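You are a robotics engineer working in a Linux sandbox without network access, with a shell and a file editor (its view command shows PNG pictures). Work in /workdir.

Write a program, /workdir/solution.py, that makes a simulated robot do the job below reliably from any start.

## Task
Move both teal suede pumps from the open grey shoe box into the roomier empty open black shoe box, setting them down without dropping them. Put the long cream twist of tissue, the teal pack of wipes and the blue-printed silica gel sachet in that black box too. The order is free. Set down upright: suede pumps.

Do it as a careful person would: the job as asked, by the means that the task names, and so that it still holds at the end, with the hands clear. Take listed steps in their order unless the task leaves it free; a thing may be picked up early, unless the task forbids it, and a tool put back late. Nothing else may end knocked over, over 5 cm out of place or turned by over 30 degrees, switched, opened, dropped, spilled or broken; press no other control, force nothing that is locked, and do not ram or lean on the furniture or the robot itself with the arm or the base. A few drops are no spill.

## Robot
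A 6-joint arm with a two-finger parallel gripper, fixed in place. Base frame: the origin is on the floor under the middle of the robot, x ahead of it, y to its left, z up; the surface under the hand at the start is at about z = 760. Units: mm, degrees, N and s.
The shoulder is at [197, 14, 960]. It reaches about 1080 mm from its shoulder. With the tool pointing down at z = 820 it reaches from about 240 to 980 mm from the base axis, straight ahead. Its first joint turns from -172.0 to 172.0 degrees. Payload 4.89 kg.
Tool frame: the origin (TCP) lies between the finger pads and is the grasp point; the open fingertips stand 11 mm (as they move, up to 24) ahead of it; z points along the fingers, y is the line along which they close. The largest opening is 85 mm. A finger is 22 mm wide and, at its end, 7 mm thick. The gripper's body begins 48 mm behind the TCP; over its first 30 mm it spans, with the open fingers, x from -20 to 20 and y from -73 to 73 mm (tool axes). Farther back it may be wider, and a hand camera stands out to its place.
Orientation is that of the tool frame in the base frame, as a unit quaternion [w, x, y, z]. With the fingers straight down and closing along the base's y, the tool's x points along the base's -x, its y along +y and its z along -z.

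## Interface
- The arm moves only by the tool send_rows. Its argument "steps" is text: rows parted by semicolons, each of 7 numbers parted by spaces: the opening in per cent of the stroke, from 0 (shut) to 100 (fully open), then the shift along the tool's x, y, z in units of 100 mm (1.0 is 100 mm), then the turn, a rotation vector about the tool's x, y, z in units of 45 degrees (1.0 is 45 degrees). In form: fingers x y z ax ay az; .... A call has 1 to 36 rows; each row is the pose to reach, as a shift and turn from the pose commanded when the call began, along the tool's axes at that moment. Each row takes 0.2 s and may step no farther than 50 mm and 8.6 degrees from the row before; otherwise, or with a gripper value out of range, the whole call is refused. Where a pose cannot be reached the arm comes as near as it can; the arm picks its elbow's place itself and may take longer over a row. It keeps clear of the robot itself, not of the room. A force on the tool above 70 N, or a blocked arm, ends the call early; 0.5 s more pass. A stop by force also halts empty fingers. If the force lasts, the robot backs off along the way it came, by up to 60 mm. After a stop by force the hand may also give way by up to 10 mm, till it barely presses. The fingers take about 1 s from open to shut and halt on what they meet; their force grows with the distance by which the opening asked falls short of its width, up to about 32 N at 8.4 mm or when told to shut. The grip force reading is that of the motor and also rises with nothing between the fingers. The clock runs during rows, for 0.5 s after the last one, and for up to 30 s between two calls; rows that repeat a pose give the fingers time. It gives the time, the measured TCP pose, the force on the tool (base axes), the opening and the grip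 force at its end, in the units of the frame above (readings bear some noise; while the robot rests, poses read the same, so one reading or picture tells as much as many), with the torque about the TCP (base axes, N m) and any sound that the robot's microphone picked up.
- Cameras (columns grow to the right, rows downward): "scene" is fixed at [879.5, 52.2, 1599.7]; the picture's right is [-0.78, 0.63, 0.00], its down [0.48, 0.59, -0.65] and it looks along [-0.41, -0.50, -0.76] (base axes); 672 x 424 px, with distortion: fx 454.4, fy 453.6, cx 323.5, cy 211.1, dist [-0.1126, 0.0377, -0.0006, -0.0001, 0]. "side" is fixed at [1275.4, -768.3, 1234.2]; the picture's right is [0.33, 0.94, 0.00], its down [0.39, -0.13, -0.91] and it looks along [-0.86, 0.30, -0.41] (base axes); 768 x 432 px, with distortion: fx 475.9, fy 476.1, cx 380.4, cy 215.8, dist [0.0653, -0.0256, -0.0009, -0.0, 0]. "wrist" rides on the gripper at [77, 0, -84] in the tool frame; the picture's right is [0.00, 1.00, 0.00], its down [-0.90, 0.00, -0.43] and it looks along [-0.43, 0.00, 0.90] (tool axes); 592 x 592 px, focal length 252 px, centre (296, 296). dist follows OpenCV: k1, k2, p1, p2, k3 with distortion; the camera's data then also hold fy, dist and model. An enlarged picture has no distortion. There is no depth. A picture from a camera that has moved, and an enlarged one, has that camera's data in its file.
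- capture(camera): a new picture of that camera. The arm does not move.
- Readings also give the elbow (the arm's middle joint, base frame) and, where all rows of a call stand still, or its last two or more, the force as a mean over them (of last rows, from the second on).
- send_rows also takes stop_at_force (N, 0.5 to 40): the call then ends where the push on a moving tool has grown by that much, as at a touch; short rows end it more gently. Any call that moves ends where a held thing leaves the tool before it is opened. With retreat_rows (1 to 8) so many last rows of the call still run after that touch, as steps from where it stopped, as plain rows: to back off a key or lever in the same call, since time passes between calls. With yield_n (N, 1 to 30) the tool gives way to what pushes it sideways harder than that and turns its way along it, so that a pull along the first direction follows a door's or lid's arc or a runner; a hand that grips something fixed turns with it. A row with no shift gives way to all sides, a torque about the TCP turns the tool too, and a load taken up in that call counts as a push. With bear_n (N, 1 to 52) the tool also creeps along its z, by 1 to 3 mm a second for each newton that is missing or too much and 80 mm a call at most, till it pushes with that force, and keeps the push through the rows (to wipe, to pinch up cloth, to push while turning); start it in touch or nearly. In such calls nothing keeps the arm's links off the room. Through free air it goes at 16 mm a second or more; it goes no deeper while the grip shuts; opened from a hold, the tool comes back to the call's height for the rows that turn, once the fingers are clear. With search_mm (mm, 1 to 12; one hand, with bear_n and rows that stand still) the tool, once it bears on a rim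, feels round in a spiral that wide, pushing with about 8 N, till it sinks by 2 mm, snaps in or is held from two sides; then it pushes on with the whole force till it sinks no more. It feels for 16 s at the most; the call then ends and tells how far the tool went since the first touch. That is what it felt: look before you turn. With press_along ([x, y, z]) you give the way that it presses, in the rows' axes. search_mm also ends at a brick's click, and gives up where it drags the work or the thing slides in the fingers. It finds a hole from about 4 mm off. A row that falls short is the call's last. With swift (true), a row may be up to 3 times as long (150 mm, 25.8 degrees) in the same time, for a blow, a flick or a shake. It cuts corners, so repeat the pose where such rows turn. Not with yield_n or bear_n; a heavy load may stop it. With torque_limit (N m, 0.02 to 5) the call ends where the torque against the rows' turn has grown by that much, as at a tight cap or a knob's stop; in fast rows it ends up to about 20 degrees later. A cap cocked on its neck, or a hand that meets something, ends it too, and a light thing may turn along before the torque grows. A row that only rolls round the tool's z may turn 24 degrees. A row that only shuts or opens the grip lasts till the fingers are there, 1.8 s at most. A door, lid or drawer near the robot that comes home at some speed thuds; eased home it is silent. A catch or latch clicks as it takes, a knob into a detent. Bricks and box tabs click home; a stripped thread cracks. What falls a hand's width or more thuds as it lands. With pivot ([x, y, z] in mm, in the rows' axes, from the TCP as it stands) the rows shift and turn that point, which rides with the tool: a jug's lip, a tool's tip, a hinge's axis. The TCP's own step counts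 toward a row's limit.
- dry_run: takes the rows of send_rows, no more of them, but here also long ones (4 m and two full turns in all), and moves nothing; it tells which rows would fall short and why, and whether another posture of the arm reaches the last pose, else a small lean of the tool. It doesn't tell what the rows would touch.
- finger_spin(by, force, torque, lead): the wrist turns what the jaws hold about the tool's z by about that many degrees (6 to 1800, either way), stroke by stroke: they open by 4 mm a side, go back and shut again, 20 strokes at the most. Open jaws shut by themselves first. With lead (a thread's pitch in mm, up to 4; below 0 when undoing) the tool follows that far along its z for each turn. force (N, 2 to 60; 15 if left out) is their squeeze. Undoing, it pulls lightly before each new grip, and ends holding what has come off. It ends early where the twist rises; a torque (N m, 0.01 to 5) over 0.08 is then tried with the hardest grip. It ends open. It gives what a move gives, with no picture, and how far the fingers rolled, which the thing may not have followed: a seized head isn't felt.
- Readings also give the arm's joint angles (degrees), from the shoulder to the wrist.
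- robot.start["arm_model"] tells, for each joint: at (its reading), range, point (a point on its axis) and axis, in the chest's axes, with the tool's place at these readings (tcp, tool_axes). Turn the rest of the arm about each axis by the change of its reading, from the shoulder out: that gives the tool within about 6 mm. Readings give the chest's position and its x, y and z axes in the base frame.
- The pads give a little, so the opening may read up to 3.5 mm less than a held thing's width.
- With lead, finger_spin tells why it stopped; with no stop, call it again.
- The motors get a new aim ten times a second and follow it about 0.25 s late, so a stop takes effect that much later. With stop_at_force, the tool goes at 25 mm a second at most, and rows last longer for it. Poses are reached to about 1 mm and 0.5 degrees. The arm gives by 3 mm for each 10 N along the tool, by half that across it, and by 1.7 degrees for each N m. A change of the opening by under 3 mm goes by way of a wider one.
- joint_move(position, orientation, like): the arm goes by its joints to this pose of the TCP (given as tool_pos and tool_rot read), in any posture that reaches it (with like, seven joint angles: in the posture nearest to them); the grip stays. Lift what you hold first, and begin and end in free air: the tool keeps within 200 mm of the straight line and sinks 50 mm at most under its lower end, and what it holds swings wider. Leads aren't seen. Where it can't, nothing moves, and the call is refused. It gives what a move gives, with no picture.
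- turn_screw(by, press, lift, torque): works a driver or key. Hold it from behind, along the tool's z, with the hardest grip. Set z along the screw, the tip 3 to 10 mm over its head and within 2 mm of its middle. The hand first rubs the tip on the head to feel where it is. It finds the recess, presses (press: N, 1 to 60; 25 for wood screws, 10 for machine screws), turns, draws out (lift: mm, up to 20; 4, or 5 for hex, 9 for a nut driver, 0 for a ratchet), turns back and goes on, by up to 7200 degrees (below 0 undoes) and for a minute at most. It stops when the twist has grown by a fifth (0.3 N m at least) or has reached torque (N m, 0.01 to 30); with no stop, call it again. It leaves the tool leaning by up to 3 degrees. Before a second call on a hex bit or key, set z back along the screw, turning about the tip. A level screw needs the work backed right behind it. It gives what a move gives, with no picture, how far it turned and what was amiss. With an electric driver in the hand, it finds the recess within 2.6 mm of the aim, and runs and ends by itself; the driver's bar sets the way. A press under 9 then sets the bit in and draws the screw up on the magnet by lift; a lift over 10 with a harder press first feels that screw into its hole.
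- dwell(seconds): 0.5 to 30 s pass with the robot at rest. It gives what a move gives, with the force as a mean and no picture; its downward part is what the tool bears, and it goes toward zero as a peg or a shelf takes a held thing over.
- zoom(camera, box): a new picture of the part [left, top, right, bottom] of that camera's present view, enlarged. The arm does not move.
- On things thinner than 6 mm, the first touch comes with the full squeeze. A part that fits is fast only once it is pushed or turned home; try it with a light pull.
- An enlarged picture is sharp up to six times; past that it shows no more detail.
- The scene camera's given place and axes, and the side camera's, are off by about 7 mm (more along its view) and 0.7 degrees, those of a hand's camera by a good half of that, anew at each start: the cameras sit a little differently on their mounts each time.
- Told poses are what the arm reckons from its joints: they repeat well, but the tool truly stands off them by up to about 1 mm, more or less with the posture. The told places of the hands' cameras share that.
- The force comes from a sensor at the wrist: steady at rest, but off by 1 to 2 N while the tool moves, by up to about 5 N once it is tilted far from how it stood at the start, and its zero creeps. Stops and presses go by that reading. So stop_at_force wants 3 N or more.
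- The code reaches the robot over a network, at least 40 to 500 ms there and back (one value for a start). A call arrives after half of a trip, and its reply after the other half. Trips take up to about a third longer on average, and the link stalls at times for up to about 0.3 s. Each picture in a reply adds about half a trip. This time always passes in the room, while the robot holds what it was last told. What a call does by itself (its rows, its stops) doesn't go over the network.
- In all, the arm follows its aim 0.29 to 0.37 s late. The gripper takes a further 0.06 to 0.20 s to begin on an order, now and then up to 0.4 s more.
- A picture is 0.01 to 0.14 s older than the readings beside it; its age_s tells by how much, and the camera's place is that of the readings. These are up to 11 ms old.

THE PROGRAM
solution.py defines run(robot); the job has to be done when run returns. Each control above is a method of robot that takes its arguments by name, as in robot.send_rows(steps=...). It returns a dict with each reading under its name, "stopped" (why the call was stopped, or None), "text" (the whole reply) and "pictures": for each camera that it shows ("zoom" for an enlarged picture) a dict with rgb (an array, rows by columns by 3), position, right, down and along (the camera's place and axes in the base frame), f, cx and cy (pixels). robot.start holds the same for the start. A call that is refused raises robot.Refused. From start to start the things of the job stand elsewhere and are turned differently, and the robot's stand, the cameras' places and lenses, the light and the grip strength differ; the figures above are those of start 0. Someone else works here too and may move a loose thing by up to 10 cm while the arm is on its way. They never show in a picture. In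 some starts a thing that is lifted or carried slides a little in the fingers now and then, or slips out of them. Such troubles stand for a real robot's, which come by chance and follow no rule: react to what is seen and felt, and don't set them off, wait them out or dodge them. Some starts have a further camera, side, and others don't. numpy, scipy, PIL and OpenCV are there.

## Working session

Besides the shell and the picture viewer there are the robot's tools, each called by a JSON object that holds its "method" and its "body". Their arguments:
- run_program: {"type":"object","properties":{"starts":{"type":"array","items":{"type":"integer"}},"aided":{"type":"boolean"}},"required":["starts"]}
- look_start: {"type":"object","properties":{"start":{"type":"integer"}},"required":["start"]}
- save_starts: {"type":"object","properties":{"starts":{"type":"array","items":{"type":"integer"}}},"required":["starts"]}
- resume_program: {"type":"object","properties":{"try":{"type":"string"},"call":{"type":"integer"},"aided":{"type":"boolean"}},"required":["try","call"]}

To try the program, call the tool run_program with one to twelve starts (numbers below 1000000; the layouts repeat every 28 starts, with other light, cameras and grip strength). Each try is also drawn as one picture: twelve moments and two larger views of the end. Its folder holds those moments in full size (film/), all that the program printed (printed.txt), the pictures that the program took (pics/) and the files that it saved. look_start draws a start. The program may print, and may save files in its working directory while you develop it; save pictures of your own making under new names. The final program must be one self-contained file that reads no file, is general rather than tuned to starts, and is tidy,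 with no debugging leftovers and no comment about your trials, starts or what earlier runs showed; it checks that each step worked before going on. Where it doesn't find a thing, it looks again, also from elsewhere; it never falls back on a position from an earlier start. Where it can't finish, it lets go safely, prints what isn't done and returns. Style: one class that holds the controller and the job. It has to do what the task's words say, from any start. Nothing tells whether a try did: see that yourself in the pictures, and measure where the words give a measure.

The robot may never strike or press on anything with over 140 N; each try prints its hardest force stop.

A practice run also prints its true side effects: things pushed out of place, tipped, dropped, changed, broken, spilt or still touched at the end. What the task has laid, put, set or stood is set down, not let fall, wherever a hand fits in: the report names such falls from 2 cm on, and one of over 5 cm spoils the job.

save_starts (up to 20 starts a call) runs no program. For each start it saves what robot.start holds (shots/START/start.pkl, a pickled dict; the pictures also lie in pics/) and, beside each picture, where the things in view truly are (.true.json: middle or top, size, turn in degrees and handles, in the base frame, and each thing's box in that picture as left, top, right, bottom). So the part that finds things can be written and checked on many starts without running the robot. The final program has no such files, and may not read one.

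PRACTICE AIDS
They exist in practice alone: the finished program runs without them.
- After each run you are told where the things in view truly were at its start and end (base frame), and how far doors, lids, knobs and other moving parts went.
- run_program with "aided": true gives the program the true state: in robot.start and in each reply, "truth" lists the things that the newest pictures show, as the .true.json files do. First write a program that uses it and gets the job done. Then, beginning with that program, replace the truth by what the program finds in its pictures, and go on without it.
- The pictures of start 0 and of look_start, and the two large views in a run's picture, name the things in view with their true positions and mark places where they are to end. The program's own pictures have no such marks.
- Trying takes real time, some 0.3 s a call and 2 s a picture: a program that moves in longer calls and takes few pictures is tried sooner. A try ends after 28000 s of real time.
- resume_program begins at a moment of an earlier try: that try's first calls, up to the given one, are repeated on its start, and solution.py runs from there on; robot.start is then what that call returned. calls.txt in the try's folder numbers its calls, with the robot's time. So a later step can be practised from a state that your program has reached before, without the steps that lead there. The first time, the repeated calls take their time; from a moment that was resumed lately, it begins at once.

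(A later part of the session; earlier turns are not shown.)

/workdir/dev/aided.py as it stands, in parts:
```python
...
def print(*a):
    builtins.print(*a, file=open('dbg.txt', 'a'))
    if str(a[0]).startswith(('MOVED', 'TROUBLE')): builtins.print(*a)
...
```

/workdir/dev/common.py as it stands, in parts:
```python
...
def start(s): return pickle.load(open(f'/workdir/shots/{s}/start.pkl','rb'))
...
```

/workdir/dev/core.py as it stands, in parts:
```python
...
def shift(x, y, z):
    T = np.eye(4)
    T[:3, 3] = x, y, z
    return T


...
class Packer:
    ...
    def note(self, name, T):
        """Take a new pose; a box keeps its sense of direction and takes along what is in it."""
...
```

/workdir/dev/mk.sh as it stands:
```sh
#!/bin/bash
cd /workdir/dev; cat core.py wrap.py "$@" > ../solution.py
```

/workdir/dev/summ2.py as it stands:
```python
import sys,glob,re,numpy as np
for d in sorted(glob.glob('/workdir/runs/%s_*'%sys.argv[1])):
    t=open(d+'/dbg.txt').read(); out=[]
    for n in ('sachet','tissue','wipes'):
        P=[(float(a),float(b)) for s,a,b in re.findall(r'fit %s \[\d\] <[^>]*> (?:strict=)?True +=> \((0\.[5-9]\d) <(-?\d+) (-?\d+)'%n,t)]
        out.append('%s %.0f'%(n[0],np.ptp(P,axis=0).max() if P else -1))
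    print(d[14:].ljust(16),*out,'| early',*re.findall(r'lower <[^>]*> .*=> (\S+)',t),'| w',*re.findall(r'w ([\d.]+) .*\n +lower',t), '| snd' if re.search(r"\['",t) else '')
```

{"method": "run_program", "body": {"starts": [349949,181799,556477,477843,790025,68259,275861,740931,351853,870179,700732,22872]}}

```text
start 349949: the program ran to its end; ended at 304 s after 108 calls; force stops 0; side effects: none; picture: runs/023_start349949/film.png
truly, at the start (base frame, mm): left suede pump middle [607.0, -633.0, 803.0], turned 52.0 degrees; black shoe box top [813.0, -389.0, 762.0], turned -137.0 degrees; right suede pump middle [577.0, -682.0, 803.0], turned -128.0 degrees; tissue twist middle [475.0, -258.0, 777.0], turned -142.0 degrees; leather pump box middle [813.0, -389.0, 809.0], turned -137.0 degrees; sealed wipes pack middle [592.0, -93.0, 773.0], turned 128.0 degrees; silica gel sachet middle [631.0, -297.0, 762.0], turned -85.0 degrees
truly, at the end (base frame, mm): left suede pump middle [841.0, -364.0, 803.0], turned 42.0 degrees; black shoe box top [813.0, -387.0, 762.0], turned -137.0 degrees; right suede pump middle [784.0, -413.0, 803.0], turned -138.0 degrees; tissue twist middle [860.0, -389.0, 810.0], turned -48.0 degrees; leather pump box middle [813.0, -387.0, 809.0], turned -137.0 degrees; sealed wipes pack middle [791.0, -408.0, 801.0], turned -138.0 degrees; silica gel sachet middle [751.0, -382.0, 764.0], turned 43.0 degrees; bottle cap middle [849.0, -659.0, 877.0], turned -135.0 degrees; shoe box lid middle [959.0, -247.0, 909.0], turned -136.0 degrees; shoe box middle [958.0, -247.0, 893.0], turned -135.0 degrees; small bottle middle [849.0, -659.0, 821.0], turned -135.0 degrees; polishing rag middle [749.0, -645.0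, 764.0], its own corners [[672.0, -606.0, 766.0], [710.0, -568.0, 766.0], [816.0, -684.0, 784.0], [783.0, -717.0, 772.0]], 34% lying open; pen middle [918.0, -573.0, 764.0], turned -137.0 degrees; shoe box lid middle [958.0, -244.0, 819.0], turned -136.0 degrees; tape roll middle [849.0, -659.0, 782.0], turned -135.0 degrees; hang tag middle [1013.0, -515.0, 789.0], turned -178.0 degrees
Done: all five things lie in the black box and the pumps stand upright.

start 181799: the program ran to its end; ended at 353 s after 119 calls; force stops 0; side effects: none; picture: runs/023_start181799/film.png
truly, at the start (base frame, mm): left suede pump middle [537.0, -703.0, 803.0], turned 52.0 degrees; black shoe box top [742.0, -460.0, 762.0], turned -137.0 degrees; right suede pump middle [506.0, -753.0, 803.0], turned -128.0 degrees; tissue twist middle [194.0, -442.0, 777.0], turned -149.0 degrees; leather pump box middle [742.0, -460.0, 809.0], turned -137.0 degrees; sealed wipes pack middle [470.0, -394.0, 773.0], turned -124.0 degrees; silica gel sachet middle [735.0, -163.0, 762.0], turned -116.0 degrees
truly, at the end (base frame, mm): left suede pump middle [771.0, -436.0, 803.0], turned 40.0 degrees; black shoe box top [742.0, -460.0, 762.0], turned -137.0 degrees; right suede pump middle [714.0, -488.0, 803.0], turned -138.0 degrees; tissue twist middle [788.0, -463.0, 810.0], turned -48.0 degrees; leather pump box middle [742.0, -460.0, 809.0], turned -137.0 degrees; sealed wipes pack middle [720.0, -483.0, 801.0], turned 46.0 degrees; silica gel sachet middle [678.0, -457.0, 764.0], turned -47.0 degrees; bottle cap middle [778.0, -730.0, 877.0], turned -135.0 degrees; shoe box lid middle [888.0, -317.0, 909.0], turned -136.0 degrees; shoe box middle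 [888.0, -317.0, 893.0], turned -135.0 degrees; small bottle middle [778.0, -730.0, 821.0], turned -135.0 degrees; polishing rag middle [678.0, -716.0, 764.0], its own corners [[601.0, -677.0, 766.0], [639.0, -638.0, 766.0], [746.0, -755.0, 784.0], [712.0, -788.0, 772.0]], 34% lying open; pen middle [847.0, -644.0, 764.0], turned -137.0 degrees; tape roll middle [778.0, -730.0, 782.0], turned -135.0 degrees; shoe box lid middle [888.0, -314.0, 819.0], turned -136.0 degrees; shoe box middle [522.0, -729.0, 809.0], turned -131.0 degrees
T pick ('wipes',) it was moved
Done: all five things lie in the black box and the pumps stand upright.

start 556477: the program ran to its end; ended at 324 s after 108 calls; force stops 0; side effects: none; picture: runs/023_start556477/film.png
truly, at the start (base frame, mm): left suede pump middle [607.0, -633.0, 803.0], turned 52.0 degrees; right suede pump middle [577.0, -682.0, 803.0], turned -128.0 degrees; tissue twist middle [475.0, -258.0, 777.0], turned -142.0 degrees; leather pump box middle [813.0, -389.0, 809.0], turned -137.0 degrees; sealed wipes pack middle [592.0, -93.0, 773.0], turned 128.0 degrees; silica gel sachet middle [631.0, -297.0, 762.0], turned -85.0 degrees
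truly, at the end (base frame, mm): left suede pump middle [843.0, -364.0, 803.0], turned 40.0 degrees; black shoe box top [813.0, -389.0, 762.0], turned -137.0 degrees; right suede pump middle [784.0, -416.0, 803.0], turned -138.0 degrees; tissue twist middle [861.0, -392.0, 810.0], turned -48.0 degrees; leather pump box middle [813.0, -389.0, 809.0], turned -137.0 degrees; sealed wipes pack middle [790.0, -411.0, 801.0], turned -138.0 degrees; silica gel sachet middle [750.0, -386.0, 764.0], turned 43.0 degrees; bottle cap middle [849.0, -659.0, 877.0], turned -135.0 degrees; shoe box lid middle [959.0, -247.0, 909.0], turned -136.0 degrees; shoe box middle [958.0, -247.0, 893.0], turned -135.0 degrees; small bottle middle [849.0, -659.0, 821.0], turned -135.0 degrees; polishing rag middle [749.0, -645.0, 764.0], its own corners [[672.0, -606.0, 766.0], [710.0, -568.0, 766.0], [816.0, -684.0, 784.0], [783.0, -717.0, 772.0]], 34% lying open; pen middle [918.0, -573.0, 764.0], turned -137.0 degrees; tape roll middle [849.0, -659.0, 782.0], turned -135.0 degrees; shoe box lid middle [958.0, -244.0, 819.0], turned -136.0 degrees; shoe box middle [593.0, -657.0, 809.0], turned -132.0 degrees
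Done: all five things lie in the black box and the pumps stand upright.

start 477843: the program ran to its end; ended at 317 s after 109 calls; force stops 0; side effects: none; picture: runs/023_start477843/film.png
truly, at the start (base frame, mm): left suede pump middle [537.0, -703.0, 803.0], turned 52.0 degrees; black shoe box top [742.0, -460.0, 762.0], turned -137.0 degrees; right suede pump middle [506.0, -753.0, 803.0], turned -128.0 degrees; tissue twist middle [194.0, -442.0, 777.0], turned -149.0 degrees; leather pump box middle [742.0, -460.0, 809.0], turned -137.0 degrees; sealed wipes pack middle [470.0, -394.0, 773.0], turned -124.0 degrees; silica gel sachet middle [735.0, -163.0, 762.0], turned -116.0 degrees
truly, at the end (base frame, mm): left suede pump middle [773.0, -434.0, 803.0], turned 39.0 degrees; black shoe box top [742.0, -459.0, 762.0], turned -137.0 degrees; right suede pump middle [716.0, -483.0, 803.0], turned -136.0 degrees; tissue twist middle [789.0, -461.0, 810.0], turned -48.0 degrees; leather pump box middle [742.0, -459.0, 809.0], turned -137.0 degrees; sealed wipes pack middle [722.0, -481.0, 801.0], turned 48.0 degrees; silica gel sachet middle [679.0, -455.0, 764.0], turned -48.0 degrees; bottle cap middle [778.0, -730.0, 877.0], turned -135.0 degrees; shoe box lid middle [888.0, -317.0, 909.0], turned -136.0 degrees; shoe box middle [888.0, -317.0, 893.0], turned -135.0 degrees; small bottle middle [778.0, -730.0, 821.0], turned -135.0 degrees; polishing rag middle [678.0, -716.0, 764.0], its own corners [[601.0, -677.0, 766.0], [639.0, -638.0, 766.0], [746.0, -755.0, 784.0], [712.0, -788.0, 772.0]], 34% lying open; pen middle [847.0, -644.0, 764.0], turned -137.0 degrees; shoe box lid middle [888.0, -314.0, 819.0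], turned -136.0 degrees; tape roll middle [778.0, -730.0, 782.0], turned -135.0 degrees; hang tag middle [943.0, -585.0, 789.0], turned -178.0 degrees
Done: all five things lie in the black box and the pumps stand upright.

start 790025: the program ran to its end; ended at 353 s after 120 calls; force stops 0; side effects: none; picture: runs/023_start790025/film.png
truly, at the start (base frame, mm): left suede pump middle [607.0, -633.0, 803.0], turned 52.0 degrees; black shoe box top [813.0, -389.0, 762.0], turned -137.0 degrees; right suede pump middle [577.0, -682.0, 803.0], turned -128.0 degrees; tissue twist middle [475.0, -258.0, 777.0], turned -142.0 degrees; leather pump box middle [813.0, -389.0, 809.0], turned -137.0 degrees; sealed wipes pack middle [592.0, -93.0, 773.0], turned 128.0 degrees; silica gel sachet middle [631.0, -297.0, 762.0], turned -85.0 degrees
truly, at the end (base frame, mm): left suede pump middle [844.0, -364.0, 803.0], turned 39.0 degrees; black shoe box top [813.0, -388.0, 762.0], turned -137.0 degrees; right suede pump middle [784.0, -416.0, 803.0], turned -138.0 degrees; tissue twist middle [861.0, -391.0, 810.0], turned -50.0 degrees; leather pump box middle [813.0, -388.0, 809.0], turned -137.0 degrees; sealed wipes pack middle [792.0, -410.0, 801.0], turned -134.0 degrees; silica gel sachet middle [750.0, -386.0, 764.0], turned 43.0 degrees; bottle cap middle [849.0, -659.0, 877.0], turned -135.0 degrees; shoe box lid middle [959.0, -247.0, 909.0], turned -136.0 degrees; shoe box middle [958.0, -247.0, 893.0], turned -135.0 degrees; small bottle middle [849.0, -659.0, 821.0], turned -135.0 degrees; polishing rag middle [749.0, -645.0, 764.0], its own corners [[672.0, -606.0, 766.0], [710.0, -568.0, 766.0], [816.0, -684.0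, 784.0], [783.0, -717.0, 772.0]], 34% lying open; pen middle [918.0, -573.0, 764.0], turned -137.0 degrees; shoe box lid middle [958.0, -244.0, 819.0], turned -136.0 degrees; tape roll middle [849.0, -659.0, 782.0], turned -135.0 degrees; shoe box middle [593.0, -658.0, 809.0], turned -131.0 degrees
T pick ('wipes',) it was moved
Done: all five things lie in the black box and the pumps stand upright.

start 68259: the program ran to its end; ended at 328 s after 109 calls; force stops 0; side effects: none; picture: runs/023_start68259/film.png
truly, at the start (base frame, mm): left suede pump middle [536.0, -704.0, 803.0], turned 52.0 degrees; black shoe box top [742.0, -460.0, 762.0], turned -138.0 degrees; right suede pump middle [506.0, -753.0, 803.0], turned -128.0 degrees; tissue twist middle [194.0, -442.0, 777.0], turned -149.0 degrees; leather pump box middle [742.0, -460.0, 809.0], turned -138.0 degrees; sealed wipes pack middle [470.0, -395.0, 773.0], turned -124.0 degrees; silica gel sachet middle [735.0, -163.0, 762.0], turned -116.0 degrees; shoe box lid middle [285.0, -909.0, 1088.0], turned -135.0 degrees; packed size 39 shoe box middle [285.0, -910.0, 1073.0], turned -135.0 degrees; shoe box lid middle [276.0, -915.0, 998.0], turned -135.0 degrees; shoe box middle [276.0, -915.0, 983.0], turned -135.0 degrees; shoe box lid middle [274.0, -919.0, 909.0], turned -135.0 degrees
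truly, at the end (base frame, mm): left suede pump middle [772.0, -435.0, 803.0], turned 40.0 degrees; black shoe box top [742.0, -459.0, 762.0], turned -137.0 degrees; right suede pump middle [714.0, -486.0, 803.0], turned -138.0 degrees; tissue twist middle [788.0, -462.0, 810.0], turned -49.0 degrees; leather pump box middle [742.0, -459.0, 809.0], turned -137.0 degrees; sealed wipes pack middle [720.0, -482.0, 801.0], turned 47.0 degrees; silica gel sachet middle [680.0, -456.0, 764.0], turned -47.0 degrees; bottle cap middle [778.0, -730.0, 877.0], turned -135.0 degrees; shoe box lid middle [888.0, -317.0, 909.0], turned -136.0 degrees; shoe box middle [888.0, -318.0, 893.0], turned -135.0 degrees; small bottle middle [778.0, -730.0, 821.0], turned -135.0 degrees; polishing rag middle [678.0, -716.0, 764.0], its own corners [[601.0, -677.0, 766.0], [639.0, -639.0, 766.0], [746.0, -755.0, 784.0], [712.0, -788.0, 772.0]], 34% lying open; pen middle [847.0, -644.0, 764.0], turned -137.0 degrees; shoe box lid middle [887.0, -315.0, 819.0], turned -136.0 degrees; tape roll middle [778.0, -730.0, 782.0], turned -135.0 degrees; shoe box middle [521.0, -729.0, 809.0], turned -131.0 degrees
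Done: all five things lie in the black box and the pumps stand upright.

start 275861: the program ran to its end; ended at 344 s after 109 calls; force stops 0; side effects: none; picture: runs/023_start275861/film.png
truly, at the start (base frame, mm): left suede pump middle [607.0, -633.0, 803.0], turned 52.0 degrees; black shoe box top [812.0, -390.0, 762.0], turned -138.0 degrees; right suede pump middle [577.0, -682.0, 803.0], turned -128.0 degrees; tissue twist middle [475.0, -258.0, 777.0], turned -142.0 degrees; leather pump box middle [812.0, -390.0, 809.0], turned -138.0 degrees; sealed wipes pack middle [592.0, -93.0, 773.0], turned 128.0 degrees; silica gel sachet middle [631.0, -297.0, 762.0], turned -85.0 degrees; shoe box lid middle [356.0, -839.0, 1088.0], turned -135.0 degrees; packed size 39 shoe box middle [355.0, -839.0, 1073.0], turned -135.0 degrees; shoe box lid middle [347.0, -845.0, 998.0], turned -135.0 degrees; shoe box middle [346.0, -845.0, 983.0], turned -135.0 degrees; shoe box lid middle [345.0, -848.0, 909.0], turned -135.0 degrees; shoe box middle [345.0, -849.0, 893.0], turned -135.0 degrees
truly, at the end (base frame, mm): left suede pump middle [844.0, -364.0, 803.0], turned 40.0 degrees; black shoe box top [812.0, -389.0, 762.0], turned -137.0 degrees; right suede pump middle [785.0, -415.0, 803.0], turned -138.0 degrees; tissue twist middle [862.0, -391.0, 810.0], turned -48.0 degrees; leather pump box middle [812.0, -389.0, 809.0], turned -137.0 degrees; sealed wipes pack middle [791.0, -411.0, 801.0], turned -140.0 degrees; silica gel sachet middle [752.0, -385.0, 764.0], turned 43.0 degrees; bottle cap middle [849.0, -659.0, 877.0], turned -135.0 degrees; shoe box lid middle [959.0, -247.0, 909.0], turned -136.0 degrees;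 shoe box middle [958.0, -247.0, 893.0], turned -135.0 degrees; small bottle middle [849.0, -659.0, 821.0], turned -135.0 degrees; polishing rag middle [749.0, -645.0, 764.0], its own corners [[672.0, -607.0, 766.0], [710.0, -568.0, 766.0], [816.0, -684.0, 784.0], [783.0, -717.0, 772.0]], 34% lying open; pen middle [918.0, -573.0, 764.0], turned -137.0 degrees; shoe box lid middle [958.0, -244.0, 819.0], turned -136.0 degrees; tape roll middle [849.0, -659.0, 782.0], turned -135.0 degrees; shoe box middle [593.0, -657.0, 809.0], turned -132.0 degrees
Done: all five things lie in the black box and the pumps stand upright.

start 740931: the program ran to its end; ended at 293 s after 99 calls; force stops 0; side effects: none; picture: runs/023_start740931/film.png
truly, at the start (base frame, mm): left suede pump middle [537.0, -703.0, 803.0], turned 52.0 degrees; black shoe box top [742.0, -460.0, 762.0], turned -137.0 degrees; right suede pump middle [506.0, -753.0, 803.0], turned -128.0 degrees; tissue twist middle [194.0, -442.0, 777.0], turned -149.0 degrees; leather pump box middle [742.0, -460.0, 809.0], turned -137.0 degrees; sealed wipes pack middle [470.0, -394.0, 773.0], turned -124.0 degrees; silica gel sachet middle [735.0, -163.0, 762.0], turned -116.0 degrees; shoe box lid middle [888.0, -317.0, 909.0], turned -136.0 degrees; shoe box middle [888.0, -317.0, 893.0], turned -135.0 degrees; shoe box lid middle [888.0, -314.0, 819.0], turned -136.0 degrees; shoe box lid middle [1027.0, -176.0, 998.0], turned -135.0 degrees
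truly, at the end (base frame, mm): left suede pump middle [770.0, -434.0, 803.0], turned 40.0 degrees; black shoe box top [742.0, -459.0, 762.0], turned -137.0 degrees; right suede pump middle [713.0, -486.0, 803.0], turned -138.0 degrees; tissue twist middle [786.0, -463.0, 810.0], turned -51.0 degrees; leather pump box middle [742.0, -459.0, 809.0], turned -137.0 degrees; sealed wipes pack middle [719.0, -481.0, 801.0], turned 47.0 degrees; silica gel sachet middle [680.0, -456.0, 764.0], turned -47.0 degrees; bottle cap middle [778.0, -730.0, 877.0], turned -135.0 degrees; shoe box lid middle [888.0, -317.0, 909.0], turned -136.0 degrees; shoe box middle [888.0, -317.0, 893.0], turned -135.0 degrees; small bottle middle [778.0, -730.0, 821.0], turned -135.0 degrees; polishing rag middle [678.0, -716.0, 764.0], its own corners [[601.0, -677.0, 766.0], [639.0, -638.0, 766.0], [746.0, -755.0, 784.0], [712.0, -788.0, 772.0]], 34% lying open; pen middle [847.0, -644.0, 764.0], turned -137.0 degrees; shoe box lid middle [888.0, -314.0, 819.0], turned -136.0 degrees; tape roll middle [778.0, -730.0, 782.0], turned -135.0 degrees; hang tag middle [943.0, -585.0, 789.0], turned -178.0 degrees
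Done: all five things lie in the black box and the pumps stand upright.

start 351853: the program ran to its end; ended at 303 s after 109 calls; force stops 0; side effects: none; picture: runs/023_start351853/film.png
truly, at the start (base frame, mm): left suede pump middle [607.0, -633.0, 803.0], turned 52.0 degrees; black shoe box top [813.0, -389.0, 762.0], turned -137.0 degrees; right suede pump middle [577.0, -682.0, 803.0], turned -128.0 degrees; tissue twist middle [475.0, -258.0, 777.0], turned -142.0 degrees; leather pump box middle [813.0, -389.0, 809.0], turned -137.0 degrees; sealed wipes pack middle [592.0, -93.0, 773.0], turned 128.0 degrees; silica gel sachet middle [631.0, -297.0, 762.0], turned -85.0 degrees
truly, at the end (base frame, mm): left suede pump middle [842.0, -364.0, 803.0], turned 40.0 degrees; black shoe box top [813.0, -389.0, 762.0], turned -137.0 degrees; right suede pump middle [783.0, -415.0, 803.0], turned -138.0 degrees; tissue twist middle [860.0, -391.0, 810.0], turned -48.0 degrees; leather pump box middle [813.0, -389.0, 809.0], turned -137.0 degrees; sealed wipes pack middle [790.0, -410.0, 801.0], turned -139.0 degrees; silica gel sachet middle [752.0, -384.0, 764.0], turned 43.0 degrees; bottle cap middle [849.0, -659.0, 877.0], turned -135.0 degrees; shoe box lid middle [959.0, -247.0, 909.0], turned -136.0 degrees; shoe box middle [958.0, -247.0, 893.0], turned -135.0 degrees; small bottle middle [849.0, -659.0, 821.0], turned -135.0 degrees; polishing rag middle [749.0, -645.0, 764.0], its own corners [[672.0, -606.0, 766.0], [710.0, -568.0, 766.0], [816.0, -684.0, 784.0], [783.0, -717.0, 772.0]], 34% lying open; pen middle [918.0, -573.0, 764.0], turned -137.0 degrees; tape roll middle [849.0, -659.0, 782.0], turned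 -135.0 degrees; shoe box lid middle [958.0, -244.0, 819.0], turned -136.0 degrees; shoe box middle [593.0, -658.0, 809.0], turned -132.0 degrees
Done: all five things lie in the black box and the pumps stand upright.

start 870179: the program ran to its end; ended at 312 s after 108 calls; force stops 0; side effects: none; picture: runs/023_start870179/film.png
truly, at the start (base frame, mm): left suede pump middle [537.0, -703.0, 803.0], turned 52.0 degrees; black shoe box top [742.0, -460.0, 762.0], turned -137.0 degrees; right suede pump middle [506.0, -753.0, 803.0], turned -128.0 degrees; tissue twist middle [194.0, -442.0, 777.0], turned -149.0 degrees; leather pump box middle [742.0, -460.0, 809.0], turned -137.0 degrees; sealed wipes pack middle [470.0, -394.0, 773.0], turned -124.0 degrees; silica gel sachet middle [735.0, -163.0, 762.0], turned -116.0 degrees
truly, at the end (base frame, mm): left suede pump middle [773.0, -434.0, 803.0], turned 41.0 degrees; black shoe box top [742.0, -459.0, 762.0], turned -137.0 degrees; right suede pump middle [712.0, -485.0, 803.0], turned -138.0 degrees; tissue twist middle [790.0, -461.0, 810.0], turned -49.0 degrees; leather pump box middle [742.0, -459.0, 809.0], turned -137.0 degrees; sealed wipes pack middle [722.0, -478.0, 801.0], turned 47.0 degrees; silica gel sachet middle [680.0, -454.0, 764.0], turned -48.0 degrees; bottle cap middle [778.0, -730.0, 877.0], turned -135.0 degrees; shoe box lid middle [888.0, -317.0, 909.0], turned -136.0 degrees; shoe box middle [888.0, -317.0, 893.0], turned -135.0 degrees; small bottle middle [778.0, -730.0, 821.0], turned -135.0 degrees; polishing rag middle [678.0, -716.0, 764.0], its own corners [[601.0, -677.0, 766.0], [639.0, -638.0, 766.0], [746.0, -755.0, 784.0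], [712.0, -788.0, 772.0]], 34% lying open; pen middle [847.0, -644.0, 764.0], turned -137.0 degrees; shoe box lid middle [888.0, -314.0, 819.0], turned -136.0 degrees; tape roll middle [778.0, -730.0, 782.0], turned -135.0 degrees; shoe box middle [522.0, -728.0, 809.0], turned -131.0 degrees
Done: all five things lie in the black box and the pumps stand upright.

start 700732: the program ran to its end; ended at 331 s after 109 calls; force stops 0; side effects: none; picture: runs/023_start700732/film.png
truly, at the start (base frame, mm): left suede pump middle [572.0, -668.0, 803.0], turned 52.0 degrees; black shoe box top [731.0, -378.0, 762.0], turned -136.0 degrees; right suede pump middle [542.0, -718.0, 803.0], turned -128.0 degrees; tissue twist middle [263.0, -496.0, 777.0], turned -128.0 degrees; leather pump box middle [731.0, -378.0, 809.0], turned -136.0 degrees; sealed wipes pack middle [603.0, -234.0, 773.0], turned 41.0 degrees; silica gel sachet middle [627.0, -93.0, 762.0], turned -111.0 degrees
truly, at the end (base frame, mm): left suede pump middle [760.0, -352.0, 803.0], turned 42.0 degrees; black shoe box top [730.0, -377.0, 762.0], turned -136.0 degrees; right suede pump middle [703.0, -403.0, 803.0], turned -137.0 degrees; tissue twist middle [778.0, -379.0, 810.0], turned -48.0 degrees; leather pump box middle [730.0, -377.0, 809.0], turned -136.0 degrees; sealed wipes pack middle [710.0, -398.0, 801.0], turned 47.0 degrees; silica gel sachet middle [669.0, -373.0, 764.0], turned 43.0 degrees; shoe box lid middle [923.0, -282.0, 909.0], turned -136.0 degrees; shoe box middle [923.0, -282.0, 893.0], turned -135.0 degrees; bottle cap middle [813.0, -694.0, 877.0], turned -135.0 degrees; shoe box lid middle [923.0, -279.0, 819.0], turned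 -136.0 degrees; polishing rag middle [713.0, -681.0, 764.0], its own corners [[636.0, -642.0, 766.0], [675.0, -603.0, 766.0], [781.0, -720.0, 784.0], [747.0, -752.0, 772.0]], 34% lying open; small bottle middle [813.0, -694.0, 821.0], turned -135.0 degrees; shoe box middle [557.0, -694.0, 809.0], turned -131.0 degrees; shoe box middle [923.0, -279.0, 804.0], turned -136.0 degrees; pen middle [882.0, -609.0, 764.0], turned -137.0 degrees
Done: all five things lie in the black box and the pumps stand upright.

start 22872: the program ran to its end; ended at 322 s after 110 calls; force stops 0; side effects: none; picture: runs/023_start22872/film.png
truly, at the start (base frame, mm): left suede pump middle [537.0, -703.0, 803.0], turned 52.0 degrees; black shoe box top [742.0, -460.0, 762.0], turned -137.0 degrees; right suede pump middle [506.0, -753.0, 803.0], turned -128.0 degrees; tissue twist middle [289.0, -416.0, 777.0], turned 46.0 degrees; leather pump box middle [742.0, -460.0, 809.0], turned -137.0 degrees; sealed wipes pack middle [412.0, -554.0, 773.0], turned -133.0 degrees; silica gel sachet middle [560.0, -252.0, 762.0], turned -165.0 degrees
truly, at the end (base frame, mm): left suede pump middle [773.0, -433.0, 803.0], turned 40.0 degrees; black shoe box top [742.0, -459.0, 762.0], turned -137.0 degrees; right suede pump middle [712.0, -486.0, 803.0], turned -139.0 degrees; tissue twist middle [788.0, -461.0, 810.0], turned 128.0 degrees; leather pump box middle [742.0, -459.0, 809.0], turned -137.0 degrees; sealed wipes pack middle [721.0, -480.0, 801.0], turned 48.0 degrees; silica gel sachet middle [679.0, -455.0, 764.0], turned -47.0 degrees; bottle cap middle [778.0, -730.0, 877.0], turned -135.0 degrees; shoe box lid middle [888.0, -317.0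, 909.0], turned -136.0 degrees; shoe box middle [888.0, -317.0, 893.0], turned -135.0 degrees; small bottle middle [778.0, -730.0, 821.0], turned -135.0 degrees; polishing rag middle [678.0, -716.0, 764.0], its own corners [[601.0, -677.0, 766.0], [639.0, -638.0, 766.0], [746.0, -755.0, 784.0], [712.0, -788.0, 772.0]], 34% lying open; pen middle [847.0, -644.0, 764.0], turned -137.0 degrees; shoe box lid middle [888.0, -314.0, 819.0], turned -136.0 degrees; tape roll middle [778.0, -730.0, 782.0], turned -135.0 degrees; shoe box middle [522.0, -729.0, 809.0], turned -131.0 degrees
Done: all five things lie in the black box and the pumps stand upright.
```

```bash
cd /workdir/dev && python summ2.py 023 | cut -c1-130; cat > inj_box.py <<'E'


# ---- development only: make the belief about a box stale, as if it had been moved during the approach
import os, re
_seed = int(re.findall(r'start(\d+)', os.getcwd())[-1]); _done = []
_pick = Packer.pick
def _pick2(self, name):
    if not _done:
        if _seed in (5, 23) and name == 'sachet' or _seed in (4,) and name == 'wipes':
            d = (self.at['black'] - self.at[name])[:3, 3] * (1, 1, 0); _done.append(1)
            self.note('black', shift(*(80 * d / norm(d))) @ self.at['black']); print('STALE black')
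        if _seed in (0, 2) and name == 'left':
            _done.append(1); self.note('grey', self.at['grey'] @ shift(*((-45, -20, 0) if _seed == 0 else (20, 70, 0)))); print('STALE grey')
    return _pick(self, name)
Packer.pick = _pick2
E
./mk.sh inj_box.py
```

```text
023_start181799  s 41 t 0 w 52 | early -0.73 0.82 -0.07 4.32 -0.77 | w 34.0 6.8 6.8 30.8 65.2 
023_start22872   s 1 t 2 w 42 | early -0.03 1.52 0.73 4.52 -0.57 | w 34.0 7.2 6.8 31.6 65.2 
023_start275861  s 53 t 1 w 2 | early 0.17 1.12 0.63 4.22 -0.27 | w 36.0 6.6 6.6 30.8 65.1 
023_start349949  s 52 t 0 w 2 | early -0.03 0.32 0.33 3.62 0.13 | w 35.9 6.8 6.8 31.2 65.2 
023_start351853  s 53 t 1 w 3 | early 0.77 1.12 -0.17 4.12 -0.17 | w 35.9 6.7 6.7 30.7 65.1 
023_start477843  s 42 t 0 w 1 | early 0.47 1.22 0.63 3.82 -1.47 | w 34.0 6.9 6.4 30.8 65.2 
023_start556477  s 53 t 1 w 3 | early 0.27 1.32 1.13 3.22 0.73 | w 35.8 6.7 6.7 30.7 65.3 
023_start68259   s 40 t 0 w 1 | early 0.77 1.42 1.23 3.72 0.13 | w 34.0 6.8 6.8 31.3 65.3 
023_start700732  s 1 t 1 w 42 | early 0.77 0.32 0.63 4.02 -0.07 | w 35.9 6.7 6.7 31.3 65.1 
023_start740931  s 1 t 0 w 1 | early 0.67 1.52 0.83 5.12 0.03 | w 34.0 7.0 6.7 30.7 65.1 
023_start790025  s 54 t 1 w 64 | early 0.37 1.62 0.63 4.52 -0.77 | w 35.9 6.7 6.7 30.7 65.1 
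023_start870179  s 41 t 0 w 2 | early -0.13 0.32 0.53 3.62 -0.57 | w 34.1 6.8 6.8 31.2 65.1 
```

{"method": "run_program", "body": {"starts": [5,4,0,2], "aided": true}}

```text
start 5: the program ran to its end; ended at 327 s after 120 calls; force stops 0; side effects: none; picture: runs/024_start5/film.png
truly, at the start (base frame, mm): left suede pump middle [607.0, -633.0, 803.0], turned 52.0 degrees; black shoe box top [813.0, -389.0, 762.0], turned -137.0 degrees; right suede pump middle [577.0, -682.0, 803.0], turned -128.0 degrees; tissue twist middle [475.0, -258.0, 777.0], turned -142.0 degrees; leather pump box middle [813.0, -389.0, 809.0], turned -137.0 degrees; sealed wipes pack middle [592.0, -93.0, 773.0], turned 128.0 degrees; silica gel sachet middle [631.0, -297.0, 762.0], turned -85.0 degrees
truly, at the end (base frame, mm): left suede pump middle [845.0, -365.0, 803.0], turned 40.0 degrees; black shoe box top [814.0, -389.0, 762.0], turned -137.0 degrees; right suede pump middle [786.0, -416.0, 803.0], turned -137.0 degrees; tissue twist middle [862.0, -393.0, 810.0], turned -48.0 degrees; leather pump box middle [814.0, -389.0, 809.0], turned -137.0 degrees; sealed wipes pack middle [792.0, -413.0, 801.0], turned -139.0 degrees; silica gel sachet middle [751.0, -387.0, 764.0], turned 43.0 degrees; bottle cap middle [849.0, -659.0, 877.0], turned -135.0 degrees; shoe box lid middle [959.0, -247.0, 909.0], turned -136.0 degrees; shoe box middle [958.0, -247.0, 893.0], turned -135.0 degrees; small bottle middle [849.0, -659.0, 821.0], turned -135.0 degrees; polishing rag middle [749.0, -645.0, 764.0], its own corners [[672.0, -606.0, 766.0], [710.0, -568.0, 766.0], [816.0, -684.0, 784.0], [783.0, -717.0, 772.0]], 34% lying open; pen middle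 [918.0, -573.0, 764.0], turned -137.0 degrees; shoe box lid middle [958.0, -244.0, 819.0], turned -136.0 degrees; tape roll middle [849.0, -659.0, 782.0], turned -135.0 degrees; shoe box middle [593.0, -658.0, 809.0], turned -131.0 degrees
STALE black
Done: all five things lie in the black box and the pumps stand upright.

start 4: the program ran to its end; ended at 383 s after 139 calls; force stops 0; side effects: none; picture: runs/024_start4/film.png
truly, at the start (base frame, mm): left suede pump middle [572.0, -668.0, 803.0], turned 52.0 degrees; black shoe box top [731.0, -378.0, 762.0], turned -136.0 degrees; right suede pump middle [542.0, -718.0, 803.0], turned -128.0 degrees; tissue twist middle [263.0, -496.0, 777.0], turned -128.0 degrees; leather pump box middle [731.0, -378.0, 809.0], turned -136.0 degrees; sealed wipes pack middle [603.0, -234.0, 773.0], turned 41.0 degrees; silica gel sachet middle [627.0, -93.0, 762.0], turned -111.0 degrees
truly, at the end (base frame, mm): left suede pump middle [759.0, -353.0, 803.0], turned 42.0 degrees; black shoe box top [730.0, -377.0, 762.0], turned -136.0 degrees; right suede pump middle [701.0, -407.0, 803.0], turned -138.0 degrees; tissue twist middle [775.0, -380.0, 809.0], turned -54.0 degrees; leather pump box middle [730.0, -377.0, 809.0], turned -136.0 degrees; sealed wipes pack middle [710.0, -399.0, 801.0], turned 47.0 degrees; silica gel sachet middle [666.0, -375.0, 764.0], turned 43.0 degrees; shoe box lid middle [923.0, -282.0, 909.0], turned -136.0 degrees; shoe box middle [923.0, -282.0, 893.0], turned -135.0 degrees; bottle cap middle [813.0, -694.0, 877.0], turned -135.0 degrees; shoe box lid middle [923.0, -279.0, 819.0], turned -136.0 degrees; polishing rag middle [713.0, -681.0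, 764.0], its own corners [[636.0, -642.0, 766.0], [675.0, -603.0, 766.0], [781.0, -720.0, 784.0], [747.0, -752.0, 772.0]], 34% lying open; small bottle middle [813.0, -694.0, 821.0], turned -135.0 degrees; shoe box middle [556.0, -694.0, 809.0], turned -131.0 degrees; shoe box middle [923.0, -279.0, 804.0], turned -136.0 degrees; pen middle [882.0, -609.0, 764.0], turned -137.0 degrees
STALE black
T pick ('wipes',) something stands in the way of the hand
Done: all five things lie in the black box and the pumps stand upright.

start 0: the program ran to its end; ended at 404 s after 131 calls; force stops 0; side effects: none; picture: runs/024_start0/film.png
truly, at the start (base frame, mm): left suede pump middle [572.0, -668.0, 803.0], turned 52.0 degrees; black shoe box top [777.0, -425.0, 762.0], turned -138.0 degrees; right suede pump middle [542.0, -718.0, 803.0], turned -128.0 degrees; tissue twist middle [226.0, -541.0, 777.0], turned -150.0 degrees; leather pump box middle [777.0, -425.0, 809.0], turned -138.0 degrees; sealed wipes pack middle [435.0, -238.0, 773.0], turned 2.0 degrees; silica gel sachet middle [618.0, -257.0, 762.0], turned 89.0 degrees; shoe box lid middle [320.0, -874.0, 1088.0], turned -135.0 degrees; packed size 39 shoe box middle [320.0, -874.0, 1073.0], turned -135.0 degrees; shoe box lid middle [311.0, -880.0, 998.0], turned -135.0 degrees; shoe box middle [311.0, -880.0, 983.0], turned -135.0 degrees; shoe box lid middle [310.0, -884.0, 909.0], turned -135.0 degrees; shoe box middle [310.0, -884.0, 893.0], turned -135.0 degrees; shoe box lid middle [305.0, -886.0, 819.0], turned -136.0 degrees
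truly, at the end (base frame, mm): left suede pump middle [805.0, -400.0, 803.0], turned 42.0 degrees; black shoe box top [777.0, -424.0, 762.0], turned -137.0 degrees; right suede pump middle [747.0, -451.0, 803.0], turned -138.0 degrees; tissue twist middle [824.0, -427.0, 810.0], turned -49.0 degrees; leather pump box middle [777.0, -424.0, 809.0], turned -137.0 degrees; sealed wipes pack middle [757.0, -445.0, 801.0], turned 46.0 degrees; silica gel sachet middle [715.0, -420.0, 764.0], turned -137.0 degrees; bottle cap middle [813.0, -694.0, 877.0], turned -135.0 degrees; shoe box lid middle [923.0, -282.0, 909.0], turned -136.0 degrees; shoe box middle [923.0, -282.0, 893.0], turned -135.0 degrees; small bottle middle [813.0, -694.0, 821.0], turned -135.0 degrees; polishing rag middle [713.0, -681.0, 764.0], its own corners [[636.0, -642.0, 766.0], [675.0, -603.0, 766.0], [781.0, -720.0, 784.0], [747.0, -753.0, 772.0]], 34% lying open; pen middle [882.0, -609.0, 764.0], turned -137.0 degrees; shoe box lid middle [923.0, -279.0, 819.0], turned -136.0 degrees; tape roll middle [813.0, -694.0, 782.0], turned -135.0 degrees; hang tag middle [978.0, -550.0, 789.0], turned -178.0 degrees
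STALE grey
T pick ('left',) it was moved
Done: all five things lie in the black box and the pumps stand upright.

start 2: the program ran to its end; ended at 416 s after 133 calls; force stops 0; side effects: none; picture: runs/024_start2/film.png
truly, at the start (base frame, mm): left suede pump middle [536.0, -704.0, 803.0], turned 52.0 degrees; black shoe box top [614.0, -477.0, 762.0], turned 131.0 degrees; right suede pump middle [506.0, -753.0, 803.0], turned -128.0 degrees; tissue twist middle [342.0, -559.0, 777.0], turned 39.0 degrees; leather pump box middle [614.0, -477.0, 809.0], turned 131.0 degrees; sealed wipes pack middle [552.0, -172.0, 773.0], turned -174.0 degrees; silica gel sachet middle [487.0, -223.0, 762.0], turned 14.0 degrees; shoe box lid middle [285.0, -909.0, 1088.0], turned -135.0 degrees; packed size 39 shoe box middle [285.0, -910.0, 1073.0], turned -135.0 degrees; shoe box lid middle [276.0, -915.0, 998.0], turned -135.0 degrees; shoe box middle [276.0, -915.0, 983.0], turned -135.0 degrees
truly, at the end (base frame, mm): left suede pump middle [636.0, -506.0, 803.0], turned -50.0 degrees; black shoe box top [617.0, -477.0, 762.0], turned 131.0 degrees; right suede pump middle [590.0, -447.0, 803.0], turned 129.0 degrees; tissue twist middle [611.0, -523.0, 809.0], turned -148.0 degrees; leather pump box middle [617.0, -477.0, 809.0], turned 131.0 degrees; sealed wipes pack middle [596.0, -456.0, 801.0], turned 130.0 degrees; silica gel sachet middle [628.0, -423.0, 764.0], turned -50.0 degrees; bottle cap middle [778.0, -730.0, 877.0], turned -135.0 degrees; small bottle middle [778.0, -730.0, 821.0], turned -135.0 degrees; polishing rag middle [678.0, -716.0, 764.0], its own corners [[601.0, -677.0, 766.0], [639.0, -639.0, 766.0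], [746.0, -755.0, 784.0], [712.0, -788.0, 772.0]], 34% lying open; shoe box lid middle [888.0, -317.0, 909.0], turned -136.0 degrees; tape roll middle [778.0, -730.0, 782.0], turned -135.0 degrees; shoe box middle [520.0, -729.0, 809.0], turned -131.0 degrees; pen middle [847.0, -644.0, 764.0], turned -137.0 degrees; shoe box middle [888.0, -318.0, 893.0], turned -135.0 degrees; shoe box lid middle [887.0, -315.0, 819.0], turned -136.0 degrees
STALE grey
T pick ('left',) it was moved
Done: all five things lie in the black box and the pumps stand upright.
```

```bash
cd /workdir/dev && cp core.py core_v5.py && cp core.py ../solution.py && grep -n "open(\|dbg\|truth\|pickle" ../solution.py; awk 'length>125{print FNR": "length}' core.py; (python fake.py "[1,2,3,4]" > f0.txt 2>&1 &)
```

```text
(no output)
```

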